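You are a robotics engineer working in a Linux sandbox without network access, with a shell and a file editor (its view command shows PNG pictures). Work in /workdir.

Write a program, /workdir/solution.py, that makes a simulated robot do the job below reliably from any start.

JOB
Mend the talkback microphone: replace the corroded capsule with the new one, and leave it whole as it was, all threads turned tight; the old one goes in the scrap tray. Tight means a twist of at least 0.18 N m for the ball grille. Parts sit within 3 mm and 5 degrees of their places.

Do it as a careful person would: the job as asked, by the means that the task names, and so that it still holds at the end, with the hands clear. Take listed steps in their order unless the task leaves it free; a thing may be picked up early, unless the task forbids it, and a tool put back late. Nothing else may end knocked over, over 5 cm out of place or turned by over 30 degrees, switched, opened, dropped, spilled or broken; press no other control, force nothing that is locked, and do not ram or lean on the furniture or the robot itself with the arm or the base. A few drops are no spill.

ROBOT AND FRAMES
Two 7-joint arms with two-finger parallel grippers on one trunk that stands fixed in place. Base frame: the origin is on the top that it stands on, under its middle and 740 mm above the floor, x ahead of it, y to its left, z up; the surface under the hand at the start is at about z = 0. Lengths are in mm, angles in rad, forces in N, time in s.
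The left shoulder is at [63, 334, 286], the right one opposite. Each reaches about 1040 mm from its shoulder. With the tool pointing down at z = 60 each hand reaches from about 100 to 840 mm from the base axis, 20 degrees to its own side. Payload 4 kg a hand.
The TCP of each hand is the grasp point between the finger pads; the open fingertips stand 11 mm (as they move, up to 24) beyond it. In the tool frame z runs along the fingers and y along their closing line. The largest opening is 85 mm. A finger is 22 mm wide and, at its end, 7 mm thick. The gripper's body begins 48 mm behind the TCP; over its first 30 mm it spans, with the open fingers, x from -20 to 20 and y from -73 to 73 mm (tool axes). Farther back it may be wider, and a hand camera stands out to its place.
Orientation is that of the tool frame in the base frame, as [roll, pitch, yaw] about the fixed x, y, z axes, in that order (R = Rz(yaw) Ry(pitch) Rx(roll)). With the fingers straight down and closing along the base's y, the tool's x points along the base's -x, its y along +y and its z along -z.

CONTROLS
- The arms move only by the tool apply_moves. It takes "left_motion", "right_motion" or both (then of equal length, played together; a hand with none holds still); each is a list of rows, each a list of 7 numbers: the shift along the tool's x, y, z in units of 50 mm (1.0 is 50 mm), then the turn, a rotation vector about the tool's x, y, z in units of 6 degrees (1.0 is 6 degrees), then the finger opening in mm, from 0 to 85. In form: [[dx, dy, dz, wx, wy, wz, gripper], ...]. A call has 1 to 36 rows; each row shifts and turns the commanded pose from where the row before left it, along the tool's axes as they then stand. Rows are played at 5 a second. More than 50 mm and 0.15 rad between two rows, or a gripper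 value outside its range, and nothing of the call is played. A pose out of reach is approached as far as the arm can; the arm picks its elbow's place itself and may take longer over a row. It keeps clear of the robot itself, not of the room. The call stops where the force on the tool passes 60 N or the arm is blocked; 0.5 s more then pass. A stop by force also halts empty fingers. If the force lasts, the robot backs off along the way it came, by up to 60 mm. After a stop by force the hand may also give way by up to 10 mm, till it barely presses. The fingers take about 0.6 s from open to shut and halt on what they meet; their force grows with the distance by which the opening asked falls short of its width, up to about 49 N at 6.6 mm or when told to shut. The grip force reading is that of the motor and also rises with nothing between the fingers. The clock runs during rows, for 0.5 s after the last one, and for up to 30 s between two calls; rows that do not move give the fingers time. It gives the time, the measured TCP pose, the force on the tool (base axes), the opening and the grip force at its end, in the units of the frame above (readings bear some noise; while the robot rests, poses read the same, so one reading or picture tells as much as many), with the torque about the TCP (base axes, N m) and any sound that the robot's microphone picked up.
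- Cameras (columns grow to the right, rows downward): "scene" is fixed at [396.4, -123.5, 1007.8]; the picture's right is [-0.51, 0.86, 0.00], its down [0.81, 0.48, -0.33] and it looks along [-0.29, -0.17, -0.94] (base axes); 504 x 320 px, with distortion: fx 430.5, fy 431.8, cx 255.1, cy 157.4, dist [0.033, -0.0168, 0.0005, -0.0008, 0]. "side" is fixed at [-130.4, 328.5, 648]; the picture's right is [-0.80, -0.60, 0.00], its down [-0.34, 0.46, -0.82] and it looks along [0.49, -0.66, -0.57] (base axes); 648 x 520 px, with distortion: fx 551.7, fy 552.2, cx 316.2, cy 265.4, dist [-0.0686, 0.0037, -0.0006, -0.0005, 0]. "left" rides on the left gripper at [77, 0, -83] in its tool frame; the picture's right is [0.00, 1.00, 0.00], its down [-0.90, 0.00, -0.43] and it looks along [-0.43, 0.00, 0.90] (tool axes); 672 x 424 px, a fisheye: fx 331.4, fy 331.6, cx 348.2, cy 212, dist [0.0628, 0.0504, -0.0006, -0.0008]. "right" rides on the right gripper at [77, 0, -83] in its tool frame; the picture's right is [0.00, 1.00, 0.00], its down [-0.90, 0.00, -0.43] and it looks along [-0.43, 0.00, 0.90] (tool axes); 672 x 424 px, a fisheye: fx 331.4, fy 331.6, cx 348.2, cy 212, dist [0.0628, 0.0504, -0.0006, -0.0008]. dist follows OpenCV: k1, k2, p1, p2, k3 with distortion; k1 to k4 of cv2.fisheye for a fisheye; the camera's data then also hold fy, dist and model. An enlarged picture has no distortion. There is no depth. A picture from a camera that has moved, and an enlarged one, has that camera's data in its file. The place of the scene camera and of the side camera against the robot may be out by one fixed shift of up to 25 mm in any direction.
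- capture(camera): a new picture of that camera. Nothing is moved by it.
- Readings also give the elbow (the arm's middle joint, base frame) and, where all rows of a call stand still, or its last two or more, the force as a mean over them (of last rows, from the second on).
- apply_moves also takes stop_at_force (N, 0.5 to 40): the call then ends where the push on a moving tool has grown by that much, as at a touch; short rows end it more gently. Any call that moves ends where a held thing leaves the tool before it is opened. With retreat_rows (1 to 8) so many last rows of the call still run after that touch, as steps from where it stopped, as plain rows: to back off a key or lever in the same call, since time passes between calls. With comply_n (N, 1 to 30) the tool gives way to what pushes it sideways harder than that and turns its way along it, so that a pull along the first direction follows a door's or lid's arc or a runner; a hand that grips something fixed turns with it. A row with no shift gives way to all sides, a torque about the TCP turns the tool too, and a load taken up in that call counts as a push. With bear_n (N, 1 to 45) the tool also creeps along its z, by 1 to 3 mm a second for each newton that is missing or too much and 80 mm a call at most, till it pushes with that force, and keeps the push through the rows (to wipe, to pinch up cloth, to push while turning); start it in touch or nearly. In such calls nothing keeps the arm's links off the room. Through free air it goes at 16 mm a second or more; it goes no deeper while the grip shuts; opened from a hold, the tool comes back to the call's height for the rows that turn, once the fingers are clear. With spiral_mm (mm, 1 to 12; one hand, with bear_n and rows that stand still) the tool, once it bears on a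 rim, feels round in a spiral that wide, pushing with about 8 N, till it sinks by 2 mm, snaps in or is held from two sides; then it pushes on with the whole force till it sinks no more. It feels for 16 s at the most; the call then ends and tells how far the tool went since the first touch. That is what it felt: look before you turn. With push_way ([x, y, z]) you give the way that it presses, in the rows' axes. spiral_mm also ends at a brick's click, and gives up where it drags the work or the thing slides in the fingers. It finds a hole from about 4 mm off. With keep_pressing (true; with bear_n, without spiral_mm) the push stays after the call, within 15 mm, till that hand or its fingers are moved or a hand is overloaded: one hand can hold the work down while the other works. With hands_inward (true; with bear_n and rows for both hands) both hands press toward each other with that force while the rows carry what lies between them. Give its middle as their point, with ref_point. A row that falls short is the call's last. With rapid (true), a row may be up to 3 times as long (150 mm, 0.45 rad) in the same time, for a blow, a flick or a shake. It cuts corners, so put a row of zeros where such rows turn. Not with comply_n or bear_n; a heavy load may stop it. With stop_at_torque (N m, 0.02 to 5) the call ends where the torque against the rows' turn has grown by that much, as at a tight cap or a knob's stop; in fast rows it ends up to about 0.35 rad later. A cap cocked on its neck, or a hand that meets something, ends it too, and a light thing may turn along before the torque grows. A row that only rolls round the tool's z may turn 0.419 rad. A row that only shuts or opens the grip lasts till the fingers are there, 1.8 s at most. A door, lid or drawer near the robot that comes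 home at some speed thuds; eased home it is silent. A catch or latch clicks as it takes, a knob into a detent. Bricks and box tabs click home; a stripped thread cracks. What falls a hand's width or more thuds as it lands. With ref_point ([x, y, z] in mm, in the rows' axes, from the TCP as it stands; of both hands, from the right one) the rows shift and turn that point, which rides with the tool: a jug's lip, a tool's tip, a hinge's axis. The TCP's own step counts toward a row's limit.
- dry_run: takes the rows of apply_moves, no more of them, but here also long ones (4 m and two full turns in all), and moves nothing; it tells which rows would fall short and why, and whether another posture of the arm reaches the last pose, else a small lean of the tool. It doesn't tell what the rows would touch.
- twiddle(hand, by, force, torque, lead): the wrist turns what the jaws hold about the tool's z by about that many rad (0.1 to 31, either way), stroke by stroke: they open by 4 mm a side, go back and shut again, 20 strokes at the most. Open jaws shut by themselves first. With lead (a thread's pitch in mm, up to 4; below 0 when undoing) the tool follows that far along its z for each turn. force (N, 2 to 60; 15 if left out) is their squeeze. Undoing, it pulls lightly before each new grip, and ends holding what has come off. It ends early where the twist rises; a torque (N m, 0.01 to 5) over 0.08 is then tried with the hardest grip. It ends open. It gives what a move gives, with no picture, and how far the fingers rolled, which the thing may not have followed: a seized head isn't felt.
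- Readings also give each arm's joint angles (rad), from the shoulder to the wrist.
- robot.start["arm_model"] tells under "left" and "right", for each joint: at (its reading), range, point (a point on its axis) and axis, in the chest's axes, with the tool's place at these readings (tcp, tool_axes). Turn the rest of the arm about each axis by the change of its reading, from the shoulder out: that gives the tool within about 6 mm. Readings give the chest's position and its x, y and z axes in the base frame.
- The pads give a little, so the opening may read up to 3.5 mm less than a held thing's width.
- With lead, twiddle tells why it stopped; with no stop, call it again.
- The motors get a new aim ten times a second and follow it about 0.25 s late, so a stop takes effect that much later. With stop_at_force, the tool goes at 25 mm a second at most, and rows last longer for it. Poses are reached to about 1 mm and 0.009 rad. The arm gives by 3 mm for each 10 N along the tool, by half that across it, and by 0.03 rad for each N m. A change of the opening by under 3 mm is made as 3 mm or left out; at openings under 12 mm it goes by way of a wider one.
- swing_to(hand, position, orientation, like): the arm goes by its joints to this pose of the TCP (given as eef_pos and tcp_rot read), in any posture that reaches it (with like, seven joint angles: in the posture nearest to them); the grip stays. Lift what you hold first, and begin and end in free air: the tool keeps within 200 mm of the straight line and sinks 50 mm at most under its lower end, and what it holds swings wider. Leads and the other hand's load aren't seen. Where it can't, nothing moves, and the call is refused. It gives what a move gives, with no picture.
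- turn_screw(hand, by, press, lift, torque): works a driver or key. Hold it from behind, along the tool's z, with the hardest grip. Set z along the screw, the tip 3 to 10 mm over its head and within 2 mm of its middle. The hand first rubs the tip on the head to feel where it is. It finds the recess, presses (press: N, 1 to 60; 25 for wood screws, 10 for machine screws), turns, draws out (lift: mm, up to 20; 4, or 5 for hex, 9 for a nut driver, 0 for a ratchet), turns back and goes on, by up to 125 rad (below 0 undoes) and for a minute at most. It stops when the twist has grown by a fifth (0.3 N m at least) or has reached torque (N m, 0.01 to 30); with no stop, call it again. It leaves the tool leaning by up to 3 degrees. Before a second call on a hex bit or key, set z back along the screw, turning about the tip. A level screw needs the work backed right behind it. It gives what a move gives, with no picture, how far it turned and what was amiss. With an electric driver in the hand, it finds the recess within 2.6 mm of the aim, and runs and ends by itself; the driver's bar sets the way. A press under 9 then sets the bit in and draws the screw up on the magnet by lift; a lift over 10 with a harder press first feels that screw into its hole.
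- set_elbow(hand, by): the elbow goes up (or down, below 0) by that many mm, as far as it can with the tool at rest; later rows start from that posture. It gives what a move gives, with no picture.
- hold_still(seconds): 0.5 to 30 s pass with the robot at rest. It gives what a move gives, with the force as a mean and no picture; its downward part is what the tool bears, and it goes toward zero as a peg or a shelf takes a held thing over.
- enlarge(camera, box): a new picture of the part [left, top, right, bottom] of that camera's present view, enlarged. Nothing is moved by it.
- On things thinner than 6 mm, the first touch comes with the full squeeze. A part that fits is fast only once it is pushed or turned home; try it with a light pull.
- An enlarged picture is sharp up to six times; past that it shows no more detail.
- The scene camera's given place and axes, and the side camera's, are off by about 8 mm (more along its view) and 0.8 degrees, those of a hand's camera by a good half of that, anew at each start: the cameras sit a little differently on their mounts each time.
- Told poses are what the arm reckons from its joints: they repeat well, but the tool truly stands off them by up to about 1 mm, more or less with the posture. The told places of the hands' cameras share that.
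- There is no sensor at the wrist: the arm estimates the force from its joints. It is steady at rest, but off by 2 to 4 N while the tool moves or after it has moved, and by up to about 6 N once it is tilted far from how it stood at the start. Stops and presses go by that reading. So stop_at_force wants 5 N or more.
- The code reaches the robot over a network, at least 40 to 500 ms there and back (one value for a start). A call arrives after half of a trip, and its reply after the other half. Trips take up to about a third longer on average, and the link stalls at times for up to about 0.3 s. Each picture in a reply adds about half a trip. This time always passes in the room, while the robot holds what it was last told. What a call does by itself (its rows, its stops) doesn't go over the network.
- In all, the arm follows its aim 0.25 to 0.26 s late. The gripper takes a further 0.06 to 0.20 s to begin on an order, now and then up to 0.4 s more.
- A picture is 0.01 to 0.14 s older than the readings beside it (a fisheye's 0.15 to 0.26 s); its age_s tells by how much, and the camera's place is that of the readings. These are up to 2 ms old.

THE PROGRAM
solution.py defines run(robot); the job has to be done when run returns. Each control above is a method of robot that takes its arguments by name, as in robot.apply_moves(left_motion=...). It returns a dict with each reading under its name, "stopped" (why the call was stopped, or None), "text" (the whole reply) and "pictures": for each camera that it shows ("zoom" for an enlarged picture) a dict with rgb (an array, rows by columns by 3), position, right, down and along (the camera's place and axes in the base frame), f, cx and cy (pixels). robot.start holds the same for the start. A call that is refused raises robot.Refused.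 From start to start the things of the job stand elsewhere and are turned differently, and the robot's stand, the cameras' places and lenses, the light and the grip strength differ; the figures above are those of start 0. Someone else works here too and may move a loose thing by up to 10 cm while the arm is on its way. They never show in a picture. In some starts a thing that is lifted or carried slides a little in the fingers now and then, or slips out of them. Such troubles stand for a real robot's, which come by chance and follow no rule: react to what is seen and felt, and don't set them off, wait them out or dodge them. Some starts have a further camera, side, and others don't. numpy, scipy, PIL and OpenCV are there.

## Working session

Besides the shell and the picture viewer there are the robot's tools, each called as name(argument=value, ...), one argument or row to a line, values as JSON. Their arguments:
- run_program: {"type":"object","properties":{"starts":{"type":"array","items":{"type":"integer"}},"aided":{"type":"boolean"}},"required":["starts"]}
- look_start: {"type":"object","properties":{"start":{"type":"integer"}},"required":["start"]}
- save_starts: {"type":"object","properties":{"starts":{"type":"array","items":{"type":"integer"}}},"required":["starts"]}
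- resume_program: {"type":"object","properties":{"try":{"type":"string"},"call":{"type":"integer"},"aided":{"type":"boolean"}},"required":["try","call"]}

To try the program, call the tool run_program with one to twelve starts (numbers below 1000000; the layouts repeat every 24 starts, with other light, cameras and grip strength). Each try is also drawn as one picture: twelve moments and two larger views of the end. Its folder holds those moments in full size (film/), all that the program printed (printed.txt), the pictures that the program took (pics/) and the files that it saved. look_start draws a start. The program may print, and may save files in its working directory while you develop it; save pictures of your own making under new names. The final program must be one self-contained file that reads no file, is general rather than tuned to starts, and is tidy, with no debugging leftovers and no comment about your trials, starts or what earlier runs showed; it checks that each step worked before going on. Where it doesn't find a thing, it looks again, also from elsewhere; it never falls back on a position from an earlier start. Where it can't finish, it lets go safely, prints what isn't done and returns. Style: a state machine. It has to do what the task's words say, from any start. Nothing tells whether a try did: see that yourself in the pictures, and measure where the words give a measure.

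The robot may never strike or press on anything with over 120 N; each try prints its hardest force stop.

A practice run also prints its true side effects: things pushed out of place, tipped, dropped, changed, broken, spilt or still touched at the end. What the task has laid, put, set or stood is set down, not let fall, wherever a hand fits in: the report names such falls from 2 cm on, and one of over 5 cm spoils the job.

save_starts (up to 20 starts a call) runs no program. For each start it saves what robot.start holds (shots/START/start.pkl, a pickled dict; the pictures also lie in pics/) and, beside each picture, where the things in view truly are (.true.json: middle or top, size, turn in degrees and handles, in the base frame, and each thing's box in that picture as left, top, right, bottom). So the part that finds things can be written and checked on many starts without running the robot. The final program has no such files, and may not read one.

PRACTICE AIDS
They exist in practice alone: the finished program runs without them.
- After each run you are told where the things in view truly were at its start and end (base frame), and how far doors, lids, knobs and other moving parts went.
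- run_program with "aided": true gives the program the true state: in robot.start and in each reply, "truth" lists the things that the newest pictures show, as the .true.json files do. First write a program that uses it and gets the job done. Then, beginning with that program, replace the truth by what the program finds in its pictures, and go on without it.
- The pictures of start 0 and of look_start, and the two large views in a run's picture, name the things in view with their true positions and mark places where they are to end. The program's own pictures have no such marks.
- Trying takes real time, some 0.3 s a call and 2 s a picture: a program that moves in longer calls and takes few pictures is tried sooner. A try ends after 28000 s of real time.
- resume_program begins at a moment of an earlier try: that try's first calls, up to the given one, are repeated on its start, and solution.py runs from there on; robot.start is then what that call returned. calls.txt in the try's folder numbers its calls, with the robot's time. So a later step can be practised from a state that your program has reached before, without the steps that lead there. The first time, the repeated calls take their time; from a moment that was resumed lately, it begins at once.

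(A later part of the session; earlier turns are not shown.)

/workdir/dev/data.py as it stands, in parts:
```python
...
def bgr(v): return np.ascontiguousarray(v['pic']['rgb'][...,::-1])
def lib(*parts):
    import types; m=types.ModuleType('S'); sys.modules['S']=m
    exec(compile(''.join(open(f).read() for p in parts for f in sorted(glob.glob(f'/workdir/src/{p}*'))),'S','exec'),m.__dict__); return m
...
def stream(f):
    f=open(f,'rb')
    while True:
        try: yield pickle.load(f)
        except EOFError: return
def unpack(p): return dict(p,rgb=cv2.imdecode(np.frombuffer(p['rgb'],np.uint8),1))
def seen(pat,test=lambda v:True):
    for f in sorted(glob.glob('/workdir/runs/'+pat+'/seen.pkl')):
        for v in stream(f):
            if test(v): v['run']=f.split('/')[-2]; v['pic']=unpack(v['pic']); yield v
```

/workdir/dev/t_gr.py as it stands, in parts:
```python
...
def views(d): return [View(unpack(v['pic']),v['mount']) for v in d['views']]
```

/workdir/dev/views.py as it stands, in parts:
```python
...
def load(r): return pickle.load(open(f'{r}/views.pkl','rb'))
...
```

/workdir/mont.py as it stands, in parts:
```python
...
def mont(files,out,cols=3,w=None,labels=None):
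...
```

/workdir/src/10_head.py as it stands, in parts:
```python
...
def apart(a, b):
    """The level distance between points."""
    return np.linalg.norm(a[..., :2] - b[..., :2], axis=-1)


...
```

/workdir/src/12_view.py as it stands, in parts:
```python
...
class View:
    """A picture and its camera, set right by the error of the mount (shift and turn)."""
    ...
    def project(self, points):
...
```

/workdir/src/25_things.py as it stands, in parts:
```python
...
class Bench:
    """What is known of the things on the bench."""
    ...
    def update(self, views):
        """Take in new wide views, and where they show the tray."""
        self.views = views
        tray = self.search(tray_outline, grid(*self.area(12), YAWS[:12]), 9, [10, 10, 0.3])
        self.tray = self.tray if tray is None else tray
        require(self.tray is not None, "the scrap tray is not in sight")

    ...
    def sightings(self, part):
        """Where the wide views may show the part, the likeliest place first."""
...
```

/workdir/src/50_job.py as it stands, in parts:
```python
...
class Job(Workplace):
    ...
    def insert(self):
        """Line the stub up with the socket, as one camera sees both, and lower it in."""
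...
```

```bash
cd /workdir; sed -n 260,580p src/50_job.py; cat dev/mk.sh dev/c_fault.py dev/spy.py dev/snap.py dev/data.py dev/tr.sh dev/ed.py
```

```text
        bench.update(wide)
        if not self.see_base(bases):
            bench.find_mic()
            return State.INSPECT
        xs, ys = square(bench.mic, 6, 1.5)
        if grille.pose is None or grille.middle[2] > BOSS_Z:
            guesses = grille.guesses(xs, ys, BOSS_Z + np.arange(-10, 12, 2))
            if grille.measure(tops, guesses, (5, 5, 2, 0.001, 0.001)):
                if State.PRESS not in self.done or grille.middle[2] > BALL_Z + THREAD_DEPTH + 2.5:
                    return State.UNSCREW
                if State.TIGHTEN in self.done and grille.middle[2] < BALL_Z + 1.2:
                    return State.FINISH
                return State.TIGHTEN
            grille.pose = None
            self.locate(grille)
            return State.INSPECT
        empty = fit(tops, socket_outline, grid(xs, ys, [BOSS_Z]), 1.0, [5, 5, 0.01])[1] > 0.7
        bench.mic_top = bench.new.balls((FACE_Z - CAPSULE_H / 2) * UP, -UP)[3 * empty:]
        if empty:
            self.done = (self.done | {State.PULL}) - {State.INSERT, State.PRESS}
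        if State.PULL not in self.done:
            return State.PULL
        if State.SCRAP not in self.done and self.failures[State.FETCH_OLD] < 3:
            return State.FETCH_OLD
        if State.INSERT not in self.done:
            if not empty:
                bench.new.put(bench.mic + FACE_Z * UP, -UP)
            return State.FETCH_NEW
        return State.FETCH_GRILLE if State.PRESS in self.done else State.PRESS

    def strokes(self, wrist):
        """Grip the ball on the microphone again and again from this roll, centred each time."""
        arm, grille = self.arm, self.bench.grille
        arm.glide(at_height(grille.middle, arm.pos[2]))
        for _ in range(8):
            arm.roll(wrist)
            arm.creep(grille.middle + grille.DEPTH * UP)
            self.confirm(grille)
            arm.settle(grille.middle + grille.DEPTH * UP)
            arm.clasp(grille)
            yield
            grille.pose[2] -= (arm.wrist - wrist) * THREAD_PITCH / math.tau
            arm.grip(OPEN)
        raise Trouble("the ball grille turns without end")

    def lifts_off(self):
        """Pull lightly; tell whether the grip comes along freely."""
        height = self.arm.pos[2]
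        if self.arm.nudge(5) > -8 and self.arm.pos[2] > height + 2.5:
            return True
        self.arm.nudge(-5)
        return False

    def unscrew(self):
        """Undo the grille, bearing on it at first so that the base does not turn along."""
        arm, grille = self.arm, self.bench.grille
        for _ in self.strokes(STROKE / 2):
            press = 6 if grille.middle[2] < BALL_Z + THREAD_DEPTH / 2 else 0
            if not press and self.lifts_off():
                break
            arm.lift(-press, 1)
            arm.roll(-STROKE / 2, THREAD_PITCH)
            arm.lift(press, 1)
            if self.lifts_off():
                break
        grille.put(arm.pos - grille.DEPTH * UP, -UP)
        arm.take(grille)
        arm.withdraw()
        return State.COVER if State.PRESS in self.done else State.PUT_ASIDE

    def put_aside(self):
        """Set the held part on a bare spot; the new capsule so that it can be taken to fit."""
        arm, part = self.arm, self.arm.hold.part
        spots, cost = self.bench.free_spots(part, [one.kin.column for one in self.arms])
        rot = np.tile(turn(UP, YAWS[::2]) @ arm.hold.orientation(), (len(spots), 1, 1))
        axes = rot @ arm.hold.axis
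        middles = np.repeat(spots, 12, 0) + part.rest(axes[0]) * UP
        pos = middles - rot @ arm.hold.middle
        hand = np.vstack([arm.hand(), hand_balls(part.opening)])
        ways = self.ways([arm], pos + 90 * UP, pos, rot, np.repeat(cost, 12), hand=hand)
        if part is self.bench.new:
            for index in list(dict.fromkeys(way.index for way in ways))[:25]:
                part.put(middles[index], axes[index])
                if self.grasps_to_insert():
                    ways.sort(key=lambda way: way.index != index)
                    break
            part.pose, part.end_on = None, abs(arm.hold.axis[1]) > 0.5
        self.set_down(self.go(ways))
        return State.INSPECT

    def tug(self, most):
        """Pull upward a little at a time; tell whether the load came free before it lifted all."""
        arm = self.arm
        height, unloaded = arm.pos[2], arm.nudge(0)
        for step in range(1, 30):
            pull, rise = unloaded - arm.nudge(1), arm.pos[2] - height
            if rise > 3 and pull < 7:
                return True
            if rise > 2 and pull > 10 or pull > most:
                break
        arm.nudge(-step)
        return False

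    def hold_base_down(self):
        """The other hand straddles the stem and presses on the base."""
        helper, mic, opening = self.arm.other, self.bench.mic, 70.0
        yaw, pitch = grid(YAWS, np.radians([35, 40, 45, 50, -60, -65, -70])).T
        rot = turn(UP, yaw) @ turn(np.eye(3)[1], -pitch) @ DOWN
        tips = np.column_stack([11 * np.sign(pitch), 0 * yaw, 0 * yaw + finger_reach(opening)])
        pos = mic + (BASE_H + 14) * UP - (rot @ tips[..., None])[..., 0]
        obstacles = [*self.bench.obstacles("mic"), self.arm.body()]
        ways = helper.approaches(pos - 80 * rot[:, :, 2], pos, rot, obstacles, hand_balls(opening))
        way = self.go(ways, opening, alone=False)
        helper.creep(way.pos, way.rot)
        require(helper.touch_down(22), "the base is not where it was seen")
        unloaded = helper.nudge(1)
        require(any(helper.nudge(-1) > unloaded + 20 for _ in range(20)), "the base gives way")

    def pull(self):
        """Pull the corroded capsule off; if the microphone lifts with it, hold that down."""
        arm, old = self.arm, self.bench.old
        old.put(self.bench.mic + (FACE_Z - CAPSULE_H / 2) * UP, -UP)
        arm.grip(50)
        arm.creep(self.bench.mic + (FACE_Z + 1) * UP)
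        arm.settle(self.bench.mic + (FACE_Z + 1) * UP)
        arm.clasp(old)
        hold, old.pose = Hold.of(old, arm.pos, arm.rot), None
        if not self.tug(20):
            self.hold_base_down()
            require(self.tug(48), "the corroded capsule does not come off")
        arm.hold = hold
        arm.withdraw()
        arm.other.withdraw()
        return State.SCRAP

    def fetch_old(self):
        old = self.bench.old
        self.locate(old)
        if self.bench.in_tray(old.middle):
            self.done.add(State.SCRAP)
            return State.INSPECT
        self.pick_up(old, self.any_grasps(old))
        return State.SCRAP

    def scrap(self):
        """Set the corroded capsule down in the tray; FETCH_OLD then checks that it lies there."""
        arm, bench = self.arm, self.bench
        rot, lean = leaning(arm.hold.orientation(), (0, 12, 24))
        aim = at_height(bench.tray, TRAY_FLOOR + bench.old.rest(rot[0] @ arm.hold.axis))
        pos = aim - rot @ arm.hold.middle
        way = self.go(self.ways([arm], pos + 150 * UP, pos, rot, 6 * lean,
                                hand=hand_balls(bench.old.opening)))
        bench.update([arm.look()])
        if apart(aim, bench.tray) > 12:
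            return State.SCRAP
        self.set_down(way)
        return State.FETCH_OLD

    def grasps_to_insert(self):
        """The good grasps of the new capsule with which it can go straight into the socket."""
        new, onward, ways = self.bench.new, {}, []
        for way in self.grasps(new, (0, 10, 20, 30)):
            hold = Hold.of(new, way.pos, way.rot)
            tilt = round(math.degrees(math.acos(hold.axis[2])) / 10)
            if hold.axis[0] > 0.1 or tilt > 9:
                continue
            if (way.arm, tilt) not in onward:
                ends = self.onto_mic(way.arm, hold, FACE_Z - CAPSULE_H / 2, 45)
                onward[way.arm, tilt] = np.reshape([[end.score, *end.posture] for end in ends], (-1, 8))
            ends = onward[way.arm, tilt]
            way.score += 0.25 * np.abs(ends - [0, *way.posture]).sum(1).min(initial=math.inf)
            ways.append(way)
        return ranked(way for way in ways if way.score < 11)

    def fetch_new(self):
        new = self.bench.new
        self.locate(new)
        ways = self.grasps_to_insert()
        if ways:
            self.pick_up(new, ways)
            return State.INSERT
        self.pick_up(new, self.any_grasps(new))
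        return State.PUT_ASIDE

    def insert(self):
        """Line the stub up with the socket, as one camera sees both, and lower it in."""
        arm, hold, mic = self.arm, self.arm.hold, self.bench.mic
        way = self.go(self.onto_mic(arm, hold, FACE_Z - CAPSULE_H / 2, 45))
        arm.settle(way.start, way.rot)
        x, _, z = face = hold.middle - CAPSULE_H / 2 * hold.axis
        guesses = grid(around(x, 12, 0.5), around(0, 1, 0.5), around(z, 12, 0.5),
                       [0], [math.atan2(hold.axis[2], hold.axis[0])])
        view = arm.zoom(arm.pos + arm.rot @ face, 55)
        face, score = fit([view], face_outline(arm.pos, arm.rot), guesses, 0.35,
                          [5, 1, 5, 0.001, 0.001], 5)
        require(score > 0.35, "the capsule sits askew in the fingers")
        hold.middle = face[:3] + CAPSULE_H / 2 * hold.axis
        socket, score = fit([arm.zoom(mic + BOSS_Z * UP, 60)], socket_outline,
                            grid(*square(mic, 12, 1), [BOSS_Z]), 1.0, [5, 5, 0.01])
        require(score > 0.35, "the socket is not in sight")
        self.feel_in(socket - arm.rot @ (face[:3] + CAPSULE_H * hold.axis), STUB_H - 1)
        self.done.add(State.INSERT)
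        arm.sounds = ""
        arm.release()
        arm.glide(arm.pos - 45 * arm.rot[:, 2] + 5 * UP, step=10)
        arm.lift(40)
        self.bench.mic_top = hold.part.balls((FACE_Z - CAPSULE_H / 2) * UP, -UP)
        return State.INSPECT

    def press(self):
        """Press the new capsule home with the shut fingers, till it snaps or the push is ample."""
        arm = self.arm
        on_face = self.bench.mic + (FACE_Z + finger_reach(SHUT)) * UP
        arm.grip(SHUT)
        arm.creep(on_face + 12 * UP)
        arm.settle(on_face + 10 * UP)
        if not arm.touch_down(16) or abs(arm.pos[2] - on_face[2]) > 3:
            self.done.discard(State.INSERT)
            raise Trouble("the new capsule does not stand in the socket")
        require(any(arm.nudge(-1) > 50 or "snap" in arm.sounds for _ in range(30)),
                "the new capsule gives way")
        arm.withdraw()
        self.done.add(State.PRESS)
        return State.FETCH_GRILLE

    def fetch_grille(self):
        grille = self.bench.grille
        self.locate(grille)
        onward = State.COVER if grille.upright else State.PUT_ASIDE
        self.pick_up(grille, self.grasps(grille, (-60, -55, -50, *range(-40, 41, 10))))
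        return onward

    def cover(self):
        """Set the grille over the new capsule, down onto its thread."""
        arm, bench, hold = self.arm, self.bench, self.arm.hold
        on_boss = BOSS_Z + COLLAR_FOOT
        way = self.go(self.onto_mic(arm, hold, on_boss, 60))
        arm.settle(way.start, way.rot)
        require(self.see_base([arm.zoom(bench.mic + BASE_H * UP, 155)]),
                "the microphone is no longer in its place")
        x, _, z = hold.middle
        slid = arm.pos + grid(around(x, 8, 0.5), around(0, 0.5, 0.5), around(z + 3, 9, 0.5)) @ arm.rot.T
        guesses = np.column_stack([slid, np.tile(bearing(-UP), (len(slid), 1))])
        pose, score = fit([arm.zoom(arm.pos + arm.rot @ hold.middle, 85)], grille_outline, guesses,
                          0.6, (1, 1, 1, 0.001, 0.001))
        require(score > 0.3, "the ball grille sits askew in the fingers")
        hold.middle = (pose[:3] - arm.pos) @ arm.rot
        self.feel_in(bench.mic + on_boss * UP - arm.rot @ hold.middle, 5)
        arm.release()
        arm.withdraw()
        bench.mic_top = bench.grille.balls((BALL_Z + THREAD_DEPTH) * UP, -UP)
        self.to_turn = THREAD_DEPTH / THREAD_PITCH * math.tau
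        return State.INSPECT

    def tighten(self):
        """Screw the grille down, slowly near the end, until the twist stays high."""
        arm, running = self.arm, []

        def screw(angle):
            self.to_turn -= angle
            return arm.roll(arm.wrist + angle, THREAD_PITCH)

        for _ in self.strokes(-STROKE / 2):
            arm.lift(-4, 1)
            while arm.wrist < STROKE / 2 - 0.4:
                twist = screw(1.0 if self.to_turn > 3 else 0.15)
                if len(running) < 3 or twist < np.median(running) + 0.2:
                    running.append(twist)
                elif np.mean([screw(0.03) for _ in range(4)]) > np.median(running) + 0.3:
                    arm.grip(OPEN)
                    arm.withdraw()
                    self.done.add(State.TIGHTEN)
                    return State.INSPECT
            arm.lift(4, 1)

    def recover(self):
        """Let go of what is not carried, draw back, and begin again from what can be seen."""
        self.doubt = min(self.failures[self.failed] - 1, 3)
        for arm in (self.arm, self.arm.other):
            with suppress(Trouble):
                arm.call("hold_still", seconds=3)
            arm.hold = arm.hold if arm.holding() else None
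            if arm.hold is None and arm.opening == SHUT and arm.width > 5:
                arm.grip(min(arm.width + 18, OPEN))
            arm.withdraw()
        if self.arm.hold is not None:
            again = self.failed is not State.RECOVER and self.failures[self.failed] % 2
            carried = (State.SCRAP, State.INSERT, State.COVER)
            return self.failed if again and self.failed in carried else State.PUT_ASIDE
        return State.INSPECT if all(arm.calibrated for arm in self.arms) else State.SURVEY

    def give_up(self):
        """Set down whatever is held, straight below the hand, and tell what is not done."""
        for arm in self.arms:
            with suppress(Trouble):
                if arm.holding():
                    arm.touch_down(arm.pos[2])
                    arm.release()
                    arm.lift(100)
        return self.finish()

    def finish(self):
        for arm in self.arms:
            with suppress(Trouble):
                if self.bench.leaflet is not None:
                    self.park(arm)
        missing = [text for state, text in self.GOALS.items() if state not in self.done]
        print("Not done: " + "; ".join(missing) if missing else "The microphone is mended.")


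def run(robot):
    Job(robot).run()
#!/bin/bash
# dev build: mk.sh [config file]
cd /workdir; python - "$1" <<'P'
import sys,glob
src=''.join(open(f).read() for f in sorted(glob.glob('src/*.py')))
spy=open('dev/spy.py').read().replace('#CONFIG#',open(sys.argv[1]).read() if sys.argv[1] else '')
open('solution.py','w').write(src+spy); compile(src+spy,'s','exec')
P
def drop(arm):
    say('FAULT drop', arm.pos); key = arm.name + '_motion'
    arm.robot.apply_moves(**{key: [[0] * 6 + [min(85, arm.width + 14)]] * 3})
    arm.call('apply_moves', **{key: [[0] * 6 + [0]] * 2})


def hook(job, state):
    if 'rng' not in G:
        G['rng'] = rng = np.random.default_rng(int(abs(job.arms[0].pos).sum() * 10))
        G['plan'] = {rng.choice(['SCRAP', 'INSERT', 'INSERT']), rng.choice(['PUT_ASIDE', 'COVER', 'COVER'])}
    if state.name in G['plan']:
        G['plan'].remove(state.name); arm, rng, b = job.arm, G['rng'], job.bench
        if state in (State.SCRAP, State.PUT_ASIDE):
            arm.glide(arm.pos + rng.uniform(0.2, 1.2) * at_height(b.tray - b.mic, 0) + [rng.uniform(0, 70), 0, 0])
        elif rng.random() < 0.5:
            job.go(job.onto_mic(arm, arm.hold, 150, 45 if state is State.INSERT else 75))
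            arm.glide(arm.pos + [*rng.uniform(-15, 15, 2), 0])
        elif state is State.COVER:
            arm.glide(arm.pos + 40 * UP, turn(heading(rng.uniform(0, 7)), 0.3) @ arm.rot)
        drop(arm)
CONFIG.update(hook=hook, cap=1700)


# ================================================================ development only: logging
import pickle, sys, time, traceback
np.set_printoptions(precision=2, suppress=True, linewidth=250)
CONFIG = dict(resume=None, faults=[], stop=None, hook=None)
#CONFIG#
LOG = open('log.txt', 'w'); SEEN = open('seen.pkl', 'wb'); SNAP = open('snaps.pkl', 'wb')
G = dict(t=0.0, n=0, state='', truth={}, job=None, pics=0, trail=[])


def say(*a):
    print(f"{G['t']:7.1f} #{G['n']}", *a, file=LOG, flush=True)


def pack(p):
    return dict(p, rgb=cv2.imencode('.png', p['rgb'])[1].tobytes())


def unpack(p):
    return dict(p, rgb=cv2.imdecode(np.frombuffer(p['rgb'], np.uint8), 1))


class Spy:
    def __init__(self, robot):
        self.real, self.start, self.Refused = robot, robot.start, robot.Refused
        self.note(robot.start)

    def note(self, r):
        for t in r.get('truth') or []:
            if 'centre' not in t or t['name'].endswith('plug'): continue
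            old = G['truth'].get(t['name']); G['truth'][t['name']] = t
            if not old or np.abs(np.subtract(old['centre'], t['centre'])).max() > .9 or abs(old.get('tilt', 0) - t.get('tilt', 0)) > 1 or abs(old.get('yaw', 0) - t.get('yaw', 0)) > 1:
                if any(k in t['name'] for k in ('capsule', 'grille', 'micro', 'tray')):
                    say('      truth', t['name'], t['centre'], t.get('yaw'), t.get('tilt'))

    def __getattr__(self, name):
        def call(**k):
            job = G['job']; G['n'] += 1
            if G['n'] > CONFIG.get('cap', 1000): raise Halt
            r = getattr(self.real, name)(**k); G['t'] = r.get('time_s', G['t'])
            hand = k.get('hand') or k.get('camera') or ('left' if 'left_motion' in k else 'right' if 'right_motion' in k else None)
            if name in ('apply_moves', 'swing_to'):
                rows = np.array(k.get(hand + '_motion', np.zeros((1, 7))))
                what = 'swing' if name == 'swing_to' else f"rows{len(rows)} {rows[:, :3].sum(0) * 50} {np.radians(rows[:, 5].sum() * 6):.2f} g{rows[-1, 6]:.0f}"
                say(' ', hand[0], what, '->', np.array(r[hand + '_eef_pos']), 'F', np.array(r.get(hand + '_mean force', r[hand + '_ft_force'])), 'Tz', r[hand + '_torque'][2], 'w', r[hand + '_gripper_width'],
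                    *(['q', np.array(r[hand + '_joint angles']), 'like', np.abs(np.subtract(r[hand + '_joint angles'], k['like'])).max().round(2)] if name == 'swing_to' else ['q7', r[hand + '_joint angles'][6], 'el', round(r[hand + '_elbow'][2])]), r['stopped'] or '', r.get('heard') or '')
            self.note(r)
            if name in ('capture', 'enlarge') and hand in HANDS:
                p = r['pictures'].get('zoom') or r['pictures'][hand]; arm = job.arms[HANDS.index(hand)]; G['pics'] += 1; p['id'] = G['pics']
                pickle.dump(dict(id=G['pics'], n=G['n'], state=G['state'], by=sys._getframe(3).f_code.co_name, kind=name, hand=hand, pic=pack(p), pos=arm.pos, rot=arm.rot, mount=arm.mount, truth=dict(G['truth'])), SEEN); SEEN.flush()
            return r
        return call


def logged_fit(views, outline, guesses, reach, spread, count=1, _fit=fit):
    t = time.process_time(); p, s = _fit(views, outline, guesses, reach, spread, count)
    say('    fit', sys._getframe(1).f_code.co_name, outline.__qualname__.split('.')[0], [v.picture.get('id') for v in views], p, f'score {s:.2f} cpu {time.process_time() - t:.1f}')
    return p, s


fit = logged_fit


def logged_go(self, ways, opening=None, alone=True, _go=Workplace.go):
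    say('   go', sys._getframe(1).f_code.co_name, len(ways), [(w.arm.name[0], round(float(w.score), 1)) for w in ways[:3]])
    return _go(self, ways, opening, alone)


Workplace.go = logged_go
ARM_FIELDS = 'swung_to mount lean opening way_out parked calibrated sounds lens_pose'.split()


def snapshot(job):
    b = job.bench; parts = [b.grille, b.old, b.new]
    return dict(n=G['n'], state=G['state'], readings={k: v for k, v in job.arm.readings.items() if k != 'pictures'}, arm=job.arm.name,
                arms=[{**{f: getattr(a, f) for f in ARM_FIELDS}, 'lens': pack(a.lens), 'hold': a.hold and (parts.index(a.hold.part), a.hold.middle, a.hold.axis)} for a in job.arms],
                bench={f: getattr(b, f) for f in ('mic', 'tray', 'leaflet', 'mic_top')}, poses=[p.pose for p in parts], views=[(pack(v.picture), v.eye, v.axes) for v in b.views],
                to_turn=job.to_turn, done=[s.name for s in job.done], failed=job.failed and job.failed.name, truth=G['truth'], pics=G['pics'])


def restore(robot, snap):
    robot.start = dict(snap['readings'], pictures={h: unpack(a['lens']) for h, a in zip(HANDS, snap['arms'])})
    job = Job(robot); b = job.bench; parts = [b.grille, b.old, b.new]
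    for a, s in zip(job.arms, snap['arms']):
        for f in ARM_FIELDS: setattr(a, f, s.get(f, a.rot))
        a.hold = s['hold'] and Hold(parts[s['hold'][0]], *s['hold'][1:])
    job.arm = job.arms[HANDS.index(snap['arm'])]; b.__dict__.update(snap['bench'])
    for p, pose in zip(parts, snap['poses']): p.pose = pose
    for p, eye, axes in snap['views']:
        v = View(unpack(p), np.zeros(6)); v.eye, v.axes = eye, axes; b.views.append(v)
    job.to_turn = snap.get('to_turn', 0); job.done = {State[s] for s in snap['done']}; job.failed = snap['failed'] and State[snap['failed']]
    G.update(n=snap['n'], truth=snap['truth'], pics=snap['pics'], t=snap['readings']['time_s'])
    return job


class Halt(BaseException):
    pass


def wrap(state):
    method = getattr(Job, state.name.lower())

    def logged(self):
        if G.get('jump'): return State[G.pop('jump')]
        G['state'] = state.name; G['trail'].append(state.name.lower()); pickle.dump(snapshot(self), SNAP); SNAP.flush(); say('STATE', state.name, 'mic', self.bench.mic)
        if CONFIG['stop'] and CONFIG['stop'](self, state): raise Halt
        try:
            if CONFIG['hook']:
                out = CONFIG['hook'](self, state)
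                if out: return out
            return method(self)
        except Trouble as e:
            say('TROUBLE', e); G['trail'][-1] += '!'; raise
    setattr(Job, state.name.lower(), logged)


for _state in State: wrap(_state)


def run(robot):
    robot = Spy(robot)
    if CONFIG['resume']:
        folder, n = CONFIG['resume']; f = open(f'/workdir/runs/{folder}/snaps.pkl', 'rb')
        while (snap := pickle.load(f))['n'] != n: pass
        job = restore(robot, snap); G['jump'] = snap['state']
    else:
        job = Job(robot)
    G['job'] = job
    try:
        job.run()
    except Halt:
        pass
    except Exception:
        say(traceback.format_exc()); print(traceback.format_exc()[-600:])
    say('END'); print(' '.join(s for s in G['trail'] if s != 'inspect'))
import sys,types,glob,pickle,os; sys.path.insert(0,'/workdir/dev')
from data import *
def build():
    m=types.ModuleType('S'); sys.modules['S']=m; here=os.getcwd(); os.makedirs('/tmp/sn',exist_ok=True); os.chdir('/tmp/sn')
    exec(compile(''.join(open(f).read() for f in sorted(glob.glob('/workdir/src/*.py')))+open('/workdir/dev/spy.py').read(),'S','exec'),m.__dict__); os.chdir(here); return m
def jobs(S,pat,state,first=True):
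    for f in sorted(glob.glob('/workdir/runs/'+pat+'/snaps.pkl')):
        model=None
        for s in stream(f):
            model=model or s['readings'].get('arm_model')
            if s['state']==state:
                s['readings'].setdefault('arm_model',model)
                yield f.split('/')[-2],s,S.restore(types.SimpleNamespace(Refused=Exception),s)
                if first: break
import pickle,glob,sys,cv2,numpy as np
sys.path.insert(0,'/workdir'); from mont import mont
np.set_printoptions(precision=2,suppress=True,linewidth=200)
def runs(pat='runs/01[47]*'):
    for f in sorted(glob.glob('/workdir/'+pat+'/views.pkl')):
        yield f.split('/')[-2], pickle.load(open(f,'rb'))
def tagged(tags,pat='runs/01[47]*'):
    for n,V in runs(pat):
        for i,v in enumerate(V):
            if v['tag'] in tags: yield f"{n.split('start')[1]}:{i}",v
def bgr(v): return np.ascontiguousarray(v['pic']['rgb'][...,::-1])
def lib(*parts):
    import types; m=types.ModuleType('S'); sys.modules['S']=m
    exec(compile(''.join(open(f).read() for p in parts for f in sorted(glob.glob(f'/workdir/src/{p}*'))),'S','exec'),m.__dict__); return m
def draw(S,view,outline,p,col=(0,255,0),im=None):
    im=np.ascontiguousarray(view.picture['rgb'][...,::-1]) if im is None else im
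    P=S.trace(view,outline,np.array(p,float)[None])[0][0]; u,w=view.project(P)
    for a,b in zip(u,w):
        if abs(a)<3000 and abs(b)<3000: cv2.circle(im,(int(a*16),int(b*16)),24,col,-1,cv2.LINE_AA,4)
    return im
def stream(f):
    f=open(f,'rb')
    while True:
        try: yield pickle.load(f)
        except EOFError: return
def unpack(p): return dict(p,rgb=cv2.imdecode(np.frombuffer(p['rgb'],np.uint8),1))
def seen(pat,test=lambda v:True):
    for f in sorted(glob.glob('/workdir/runs/'+pat+'/seen.pkl')):
        for v in stream(f):
            if test(v): v['run']=f.split('/')[-2]; v['pic']=unpack(v['pic']); yield v
#!/bin/bash
# tr.sh run nth-trouble before after
f=/workdir/runs/$1/log.txt
n=$(grep -n TROUBLE $f | sed -n "$2p" | cut -d: -f1)
sed -n "$((n-${3:-12})),$((n+${4:-0}))p" $f | sed -E 's/ +/ /g; s/ q \[.*like/ like/; s/q7 [-0-9.]+//' | cut -c1-${5:-170}
def sub(p,*pairs):
    p='/workdir/'+p; s=open(p).read()
    for a,b in pairs:
        assert a in s,a
        s=s.replace(a,b)
    open(p,'w').write(s)
def cut(p,a,b,new):
    p='/workdir/'+p; s=open(p).read(); i=s.index(a); j=s.index(b,i) if b else len(s)
    open(p,'w').write(s[:i]+new+s[j:])
```

```bash
cd /workdir; ls runs | tail -14; f=$(ls -d runs/027*start72); grep -n "STATE\|TROUBLE\|truth\|FAULT" $f/log.txt | cut -c1-130 | sed -n 1,60p
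```

```text
025_start88
025_start90
025_start91
026_start88
027_start68
027_start71
027_start72
027_start74
027_start76
027_start77
027_start79
027_start80
027_start81
027_start82
1:    0.0 #0       truth new capsule [192.0, -8.0, 12.0] -13.0 90
2:    0.0 #0       truth ball grille [255.0, -250.0, 156.0] -90.0 0
3:    0.0 #0       truth microphone leaflet [425.0, -352.0, 143.0] -87.0 0
4:    0.0 #0       truth capsule board [283.0, -48.0, 7.0] -78.0 0
5:    0.0 #0       truth talkback microphone [255.0, -250.0, 68.0] -90.0 0
6:    0.0 #0       truth scrap tray [254.0, -442.0, 13.0] -102.0 0
7:    0.0 #0 STATE SURVEY mic None
22:   26.1 #12 STATE CALIBRATE mic [ 253.09 -251.33    0.  ]
58:  115.2 #61 STATE INSPECT mic [ 255.54 -249.36    0.  ]
69:  135.3 #78 STATE UNSCREW mic [ 255.55 -249.33    0.  ]
80:  156.0 #89       truth ball grille [255.0, -250.0, 157.0] -171.0 0
92:  180.7 #101       truth ball grille [255.0, -250.0, 158.0] 115.0 0
108:  208.5 #117       truth ball grille [255.0, -250.0, 158.0] 40.0 0
111:  212.5 #119       truth ball grille [255.0, -250.0, 159.0] 40.0 0
113:  214.5 #120       truth ball grille [255.0, -250.0, 158.0] 40.0 0
125:  231.0 #132       truth ball grille [255.0, -250.0, 159.0] 40.0 0
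127:  233.1 #133       truth ball grille [255.0, -250.0, 158.0] 40.0 0
130:  238.8 #135       truth ball grille [255.0, -250.0, 159.0] -33.0 0
133:  241.8 #137       truth ball grille [256.0, -249.0, 163.0] -34.0 1
135:  243.4 #138       truth ball grille [256.0, -249.0, 229.0] -34.0 1
136:  243.4 #138 STATE PUT_ASIDE mic [ 255.55 -249.33    0.  ]
139:  245.7 #139       truth ball grille [269.0, -201.0, 233.0] -38.0 3
141:  247.1 #140       truth ball grille [233.0, -176.0, 200.0] -47.0 3
143:  248.6 #141       truth ball grille [140.0, -159.0, 118.0] -57.0 1
145:  252.3 #142       truth ball grille [140.0, -160.0, 46.0] -57.0 1
147:  256.7 #143       truth ball grille [140.0, -160.0, 28.0] -57.0 0
149:  258.1 #144       truth ball grille [139.0, -160.0, 28.0] -57.0 0
151:  260.2 #145 STATE INSPECT mic [ 255.55 -249.33    0.  ]
159:  274.9 #153       truth corroded capsule [255.0, -250.0, 146.0] -90.0 0
166:  286.3 #165 STATE PULL mic [ 255.65 -249.52    0.  ]
184:  310.1 #182       truth corroded capsule [255.0, -250.0, 154.0] -90.0 0
186:  311.8 #183       truth corroded capsule [255.0, -249.0, 216.0] -90.0 0
188:  312.6 #184 STATE SCRAP mic [ 255.65 -249.52    0.  ]
191:  315.3 #185       truth corroded capsule [254.0, -438.0, 171.0] -95.0 25
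194:  323.5 #188       truth corroded capsule [254.0, -439.0, 37.0] -95.0 25
196:  327.8 #189       truth corroded capsule [255.0, -440.0, 21.0] -95.0 25
197:  327.8 #189       truth scrap tray [254.0, -443.0, 13.0] -102.0 0
199:  329.2 #190       truth corroded capsule [284.0, -432.0, 16.0] -18.0 90
201:  331.9 #191       truth corroded capsule [286.0, -432.0, 16.0] -18.0 90
202:  331.9 #191 STATE FETCH_OLD mic [ 255.65 -249.52    0.  ]
320:  617.0 #324 TROUBLE the corroded capsule is not in sight
321:  617.0 #324 STATE RECOVER mic [ 255.65 -249.52    0.  ]
324:  627.7 #328 STATE INSPECT mic [ 255.65 -249.52    0.  ]
340:  657.7 #349 STATE FETCH_OLD mic [ 255.38 -249.43    0.  ]
448:  907.6 #464 TROUBLE the corroded capsule is not in sight
449:  907.6 #464 STATE RECOVER mic [ 255.38 -249.43    0.  ]
452:  917.9 #468 STATE INSPECT mic [ 255.38 -249.43    0.  ]
469:  954.1 #490 STATE FETCH_OLD mic [ 255.68 -249.58    0.  ]
578: 1218.9 #609 TROUBLE the corroded capsule is not in sight
579: 1218.9 #609 STATE RECOVER mic [ 255.68 -249.58    0.  ]
582: 1229.7 #613 STATE INSPECT mic [ 255.68 -249.58    0.  ]
599: 1267.7 #635 STATE FETCH_NEW mic [ 255.4  -249.39    0.  ]
621: 1319.4 #658       truth new capsule [192.0, -7.0, 12.0] 68.0 90
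623: 1321.2 #659       truth new capsule [204.0, -10.0, 90.0] 68.0 90
624: 1321.2 #659 STATE PUT_ASIDE mic [ 255.4  -249.39    0.  ]
627: 1326.2 #660       truth new capsule [242.0, 25.0, 94.0] 67.0 92
629: 1328.8 #661       truth new capsule [280.0, 62.0, 101.0] -10.0 90
631: 1332.5 #662       truth new capsule [280.0, 63.0, 30.0] -10.0 90
633: 1336.8 #663       truth new capsule [280.0, 63.0, 12.0] -7.0 90
635: 1338.2 #664       truth new capsule [289.0, 63.0, 11.0] 0.0 90
```

```bash
cd /workdir; f=$(ls -d runs/027*start72); sed -n 202,235p $f/log.txt | grep -v swing | cut -c1-170; cat mont.py; cat > /tmp/a.py <<'E'
import sys; sys.path.insert(0,'/workdir/dev')
from data import *
V=[v for v in seen('027*72',lambda v:191<v['n']<215)]
print([(v['id'],v['kind'],v['by']) for v in V])
mont([bgr(v) for v in V[:6]])
E
python /tmp/a.py
```

```text
  331.9 #191 STATE FETCH_OLD mic [ 255.65 -249.52    0.  ]
  331.9 #191    go lookouts 1500 [('r', 3.1), ('r', 3.1), ('r', 3.1)]
  331.9 #191    go park 568 [('l', 2.1), ('l', 2.1), ('l', 2.1)]
  348.6 #200     fit <genexpr> tray_outline [32] [ 255.95 -444.03   -1.78] score 1.00 cpu 0.7
  348.6 #200     fit measure capsule_outline [33] [ 283.29 -438.1    20.5    -0.1     1.57] score 0.39 cpu 0.4
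  348.6 #200    go lookouts 3000 [('r', 2.5), ('r', 2.6), ('r', 2.6)]
  358.8 #205     fit <genexpr> tray_outline [34] [ 274.08 -445.14   -2.07] score 0.67 cpu 0.8
  358.8 #205     fit measure capsule_outline [35] [ 399.75 -152.54   25.5    -1.71   -0.  ] score 0.24 cpu 0.8
  358.8 #205    go lookouts 3000 [('r', 1.4), ('r', 1.4), ('r', 1.4)]
  367.7 #211     fit <genexpr> tray_outline [36] [ 286.75 -384.65   -0.24] score 0.29 cpu 0.7
  367.7 #211     fit measure capsule_outline [37] [386.97 142.93  16.5    0.13  -1.57] score 0.32 cpu 0.8
  367.7 #211    go lookouts 2930 [('r', 1.5), ('r', 1.5), ('r', 1.5)]
  374.6 #214    go lookouts 2934 [('r', 0.3), ('r', 0.3), ('r', 0.3)]
  385.1 #218     fit <genexpr> tray_outline [38] [ 256.08 -439.69   -1.78] score 1.00 cpu 0.7
  385.1 #218     fit <genexpr> tray_outline [39] [ 251.25 -440.9    -1.77] score 1.00 cpu 0.7
  385.1 #218    go lookouts 1500 [('r', 1.6), ('r', 1.6), ('r', 1.6)]
  400.6 #224     fit <genexpr> tray_outline [40] [ -99.97 -732.06   -2.88] score 0.04 cpu 0.7
  400.6 #224     fit measure capsule_outline [41] [ -33.18 -677.81   30.5     0.01    1.57] score 0.03 cpu 0.8
  400.6 #224    go lookouts 1500 [('r', 1.4), ('r', 1.4), ('r', 1.5)]
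import sys,cv2,numpy as np
def mont(files,out,cols=3,w=None,labels=None):
    ims=[cv2.imread(f) if isinstance(f,str) else f for f in files]
    w=w or max(i.shape[1] for i in ims)
    ims=[cv2.resize(i,(w,int(i.shape[0]*w/i.shape[1])),interpolation=cv2.INTER_AREA if i.shape[1]>w else cv2.INTER_CUBIC) for i in ims]
    h=max(i.shape[0] for i in ims)
    rows=(len(ims)+cols-1)//cols
    M=np.zeros((rows*h,cols*w,3),np.uint8)
    for k,i in enumerate(ims):
        lab=labels[k] if labels else (files[k][-32:] if isinstance(files[k],str) else str(k))
        cv2.putText(i,lab,(3,14),0,0.45,(0,0,0),3);cv2.putText(i,lab,(3,14),0,0.45,(0,255,255),1)
        M[k//cols*h:k//cols*h+i.shape[0],k%cols*w:k%cols*w+w]=i
    cv2.imwrite(out,M)
if __name__=='__main__':
    mont(sys.argv[4:],sys.argv[1],int(sys.argv[2]),int(sys.argv[3]) or None)
[(32, 'capture', 'study'), (33, 'enlarge', 'study'), (34, 'capture', 'study'), (35, 'enlarge', 'study'), (36, 'capture', 'study'), (37, 'enlarge', 'study'), (38, 'capture', 'locate')]Traceback (most recent call last):
  File "/tmp/a.py", line 5, in <module>
    mont([bgr(v) for v in V[:6]])
    ~~~~^^^^^^^^^^^^^^^^^^^^^^^^^
TypeError: mont() missing 1 required positional argument: 'out'
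```

```bash
cd /workdir; cat > /tmp/a.py <<'E'
import sys; sys.path.insert(0,'/workdir/dev')
from data import *
V=[v for v in seen('027*72',lambda v:191<v['n']<215)][:2]
V+=[v for v in seen('027*76',lambda v:v['by']=='confirm' and v['state']=='FETCH_OLD')][:2]
V+=[v for v in seen('027*71',lambda v:v['kind']=='enlarge' and v['state']=='FETCH_OLD')][:2]
mont([bgr(v) for v in V[:6]],'v/a.png',3,420,[f"{v['run']} {v['id']} {v['by']}" for v in V])
E
python /tmp/a.py
```

```text
(no output)
```

View /workdir/v/a.png

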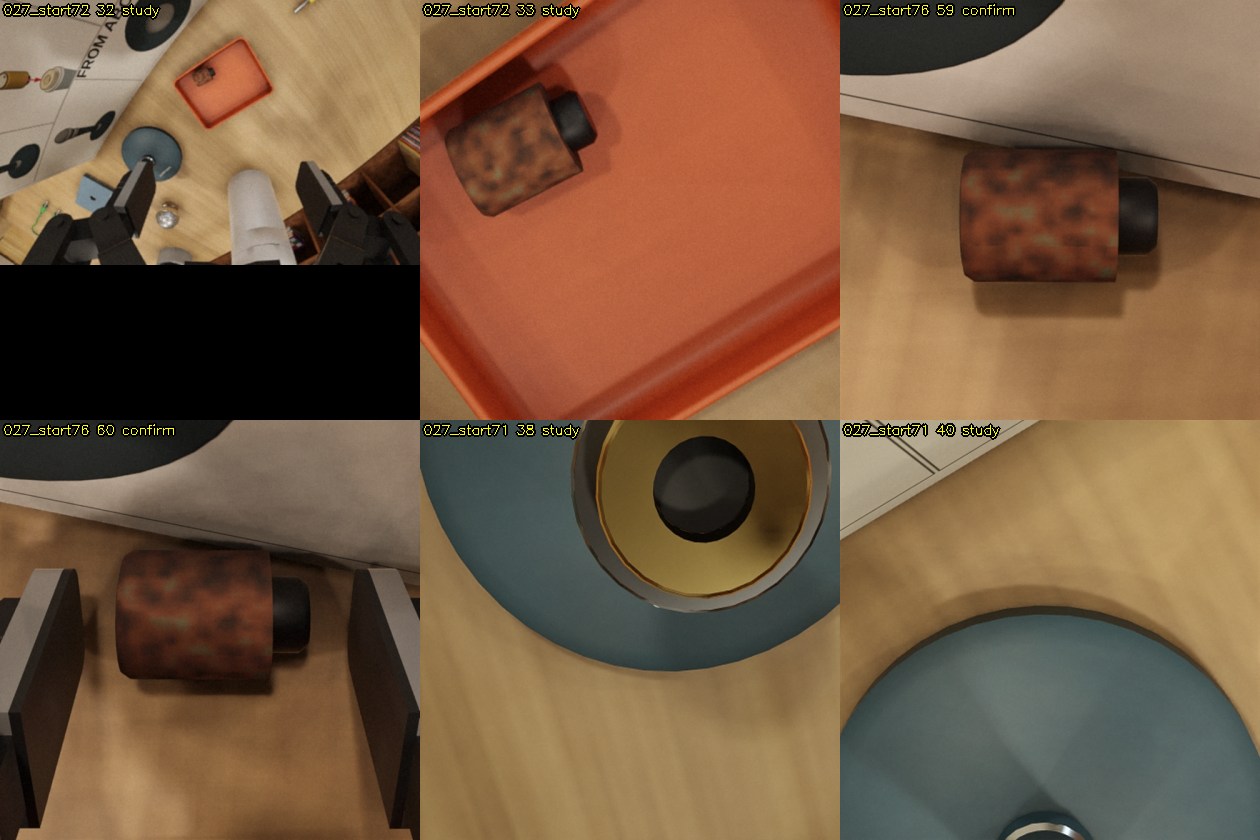

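```bash
cd /workdir; cat dev/t_cand.py dev/t_caps.py | head -70; du -sh runs; df -h /workdir | tail -1; ls runs | sed 's/_.*//' | uniq -c | tr '\n' ' '
```

```text
import sys,time; sys.path.insert(0,'/workdir/dev'); from data import *
S=lib(10,20,40,45); Z=np.zeros(6); ar=np.arange
def cap(g,view):
    mid=g[:,:3]; ax=np.c_[np.cos(g[:,3]),np.sin(g[:,3]),0*g[:,3]]
    face,sh,tip=mid-16.2*ax,mid+9.5*ax,mid+16.2*ax
    return S.barrel(face,sh,11.5,view.eye,S.GOLD,10)+S.barrel(sh,tip,6.9,view.eye,S.DARK,4)[:2]+S.barrel(sh,tip,6.4,view.eye,S.DARK,8)[3:]
for n,V in runs():
    for v in V:
        if v['tag'] not in('survey','cal wide','new wide'): continue
        c=np.array(V[2]['all']['new capsule']['centre'] if v['tag']=='survey' else v['all']['new capsule']['centre']); w=S.View(v['pic'],Z); out=[]
        if c[2]<0 or abs(w.eye[1]-c[1])>450: continue
        for tint in (S.GOLD,S.GOLD*.3+S.MESH*.4):
            o=S.blob_outline(13,tint); P=np.array(S.peaks([w],o,S.grid(ar(40,440,4),ar(-650,650,4)),7.,25)); d=np.linalg.norm(P-c[:2],axis=1)
            sc=np.array([S.agreement([w],cap,S.grid(S.around(p[0],9,3),S.around(p[1],9,3),[11.5],np.radians(ar(0,360,20))),2.5).max() for p in P]); k=d.argmin()
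            out.append(f"rank {k:2d} d {d[k]:3.0f} -> rank {(sc>sc[k]).sum():2d} {sc[k]:.2f} / {np.delete(sc,k).max():.2f}")
        print(n[9:],v['tag'],' | '.join(out))
import sys,pickle,os; sys.path.insert(0,'/workdir/dev')
from data import *
import math
S=lib(10,12,14,20,25)
def dataset():
    if os.path.exists('/tmp/caps.pkl'): return pickle.load(open('/tmp/caps.pkl','rb'))
    D=[];keys=set()
    for v in seen('0[12][08]_*',lambda v:v['kind']=='enlarge' and v['by'] in('confirm','study') and v['state'] in('FETCH_NEW','FETCH_OLD')):
        name='new capsule' if v['state']=='FETCH_NEW' else 'corroded capsule'
        t=v['truth'].get(name)
        if not t: continue
        key=(v['run'],name,tuple(t['centre']),tuple(np.round(v['pos']/15)),tuple(np.round(v['rot'][:,0]*3)))
        if key in keys: continue
        keys.add(key); p=dict(v['pic']); p['rgb']=cv2.imencode('.png',p['rgb'])[1].tobytes()
        D.append(dict(v,pic=p,name=name,t=t))
    pickle.dump(D,open('/tmp/caps.pkl','wb')); return D
def truths(t):
    c=np.array(t['centre'],float)
    if 45<t['tilt']<135: return np.array([[*c,a,0] for a in np.radians(t['yaw']+np.arange(0,360,90))])
    return np.array([[*c,0,-math.pi/2 if t['tilt']<45 else math.pi/2]])
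if __name__=='__main__':
    D=dataset(); print(len(D))
    from collections import Counter
    print(Counter((d['name'],d['by'],d['t']['tilt']//45) for d in D))
11G	runs
/dev/vda        252G   13G   70G  15% /
      1 004       1 005       1 006       1 007       1 008       1 009       1 010       1 011       1 012       1 013       1 014       1 015       1 016       8 017       2 018       1 019      12 020      10 021       1 022       1 023       1 024      12 025       1 026      10 027 
```

```bash
cd /workdir; cat > dev/t_sight_data.py <<'E'
import sys,os; sys.path.insert(0,'/workdir/dev')
from data import *
S=lib('1','2')
NAMES={'FETCH_OLD':'corroded capsule','FETCH_NEW':'new capsule','FETCH_GRILLE':'ball grille'}
D=[];keys=set()
for f in sorted(glob.glob('/workdir/runs/02[157]*')):
    snaps=[(s['n'],s['bench'],s['poses']) for s in stream(f+'/snaps.pkl')]
    for v in stream(f+'/seen.pkl'):
        if v['kind']!='capture' or v['state'] in('SURVEY','CALIBRATE'): continue
        n,bench,poses=[s for s in snaps if s[0]<=v['n']][-1]
        w=None
        for name in NAMES.values():
            t=v['truth'].get(name)
            if not t or not 0<t['centre'][2]<45: continue
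            if w is None:
                w=S.View.__new__(S.View); p=v['pic']; w.picture=p; told=np.array([p['right'],p['down'],p['along']]); w.eye=np.array(p['position']); w.axes=told
            u,y=w.project(np.array(t['centre'],float))
            if not(20<u<650 and 15<y<250 or 270<u<430 and 15<y<400) or np.linalg.norm(w.eye-t['centre'])>560: continue
            key=(f,name,tuple(np.round(np.array(t['centre'])/8)))
            if sum(k==key for k,_ in keys)>=(4 if '027' in f else 1): continue
            k2=(key,tuple(np.round(v['pos']/40)))
            if k2 in keys: continue
            keys.add(k2); D.append(dict(v,run=f.split('/')[-1],name=name,t=t,bench=bench,poses=poses))
pickle.dump(D,open('/tmp/sight.pkl','wb'))
from collections import Counter
print(Counter((d['name'],d['run'][:3],d['t']['tilt']//45) for d in D))
E
time python dev/t_sight_data.py
cat > dev/t_sight.py <<'E'
import sys,os,time; sys.path.insert(0,'/workdir/dev')
from data import *
S=lib('1','2')
D=pickle.load(open('/tmp/sight.pkl','rb'))
def setup(d):
    b=S.Bench(); b.__dict__.update(d['bench']); b.views=[S.View(unpack(d['pic']),d['mount'])]
    for p,pose in zip((b.grille,b.old,b.new),d['poses']): p.pose=pose
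    part={p.name:p for p in (b.grille,b.old,b.new)}[d['name']]; part.pose=None
    return b,part
if __name__=='__main__':
  for name in sys.argv[1:] or ('corroded','new','ball'):
    R=[];t0=time.time()
    for i,d in enumerate(D):
        if not d['name'].startswith(name): continue
        b,part=setup(d); P=np.array(b.sightings(part)).reshape(-1,3); e=S.apart(P,np.array(d['t']['centre'],float))
        R.append((i,int(np.argmax(np.append(e<20,True))) if (e<20).any() else 99))
    r=np.array(R); print(name,len(r),'rank0',(r[:,1]==0).sum(),'rank1',(r[:,1]==1).sum(),'worse',[tuple(map(int,x)) for x in r[r[:,1]>1]],f'{(time.time()-t0)/len(r):.1f}s')
E
python dev/t_sight.py
```

```text
Counter({('new capsule', '027', 2): 58, ('ball grille', '027', 2): 39, ('ball grille', '027', 0): 38, ('corroded capsule', '027', 2): 30, ('ball grille', '027', 3): 22, ('new capsule', '025', 2): 20, ('corroded capsule', '027', 0): 19, ('ball grille', '025', 0): 15, ('new capsule', '021', 2): 14, ('ball grille', '021', 0): 13, ('corroded capsule', '025', 0): 12, ('corroded capsule', '021', 0): 9, ('ball grille', '027', 4): 2, ('corroded capsule', '021', 2): 1})
corroded 71 rank0 39 rank1 6 worse [(9, 99), (12, 99), (19, 99), (22, 99), (36, 99), (50, 99), (73, 99), (86, 99), (94, 4), (115, 7), (116, 7), (119, 99), (136, 3), (141, 11), (144, 99), (145, 8), (152, 99), (158, 99), (171, 3), (172, 9), (173, 8), (174, 99), (182, 99), (185, 99), (252, 99), (268, 99)] 2.0s
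new 92 rank0 88 rank1 4 worse [] 2.0s
ball 129 rank0 104 rank1 9 worse [(125, 5), (126, 2), (128, 7), (131, 17), (132, 13), (160, 2), (183, 4), (209, 19), (226, 4), (228, 99), (231, 99), (242, 2), (243, 99), (247, 8), (251, 4), (287, 15)] 1.2s
real	0m8.293s
user	0m1.145s
sys	0m2.063s
```

```bash
cd /workdir; cat > /tmp/a.py <<'E'
import sys; sys.path.insert(0,'/workdir/dev')
from t_sight import *
ims=[];L=[]
for i in map(int,sys.argv[1].split(',')):
    d=D[i]; b,part=setup(d); w=b.views[0]; u,y=map(int,w.project(np.array(d['t']['centre'],float)))
    im=cv2.copyMakeBorder(np.ascontiguousarray(w.picture['rgb'][...,::-1]),50,50,50,50,0)[y:y+100,u:u+100]
    ims.append(im); L.append(f"{i} {d['run'][-2:]} t{d['t']['tilt']}")
mont(ims,'v/a.png',8,150,L)
E
python /tmp/a.py 9,12,19,22,36,50,73,86,94,115,116,119,136,141,144,145,152,158,171,172,173,174,182,185,125,126,128,131,132,160,183,209,226,228,231,242,243,247,251,287
```

```text
(no output)
```

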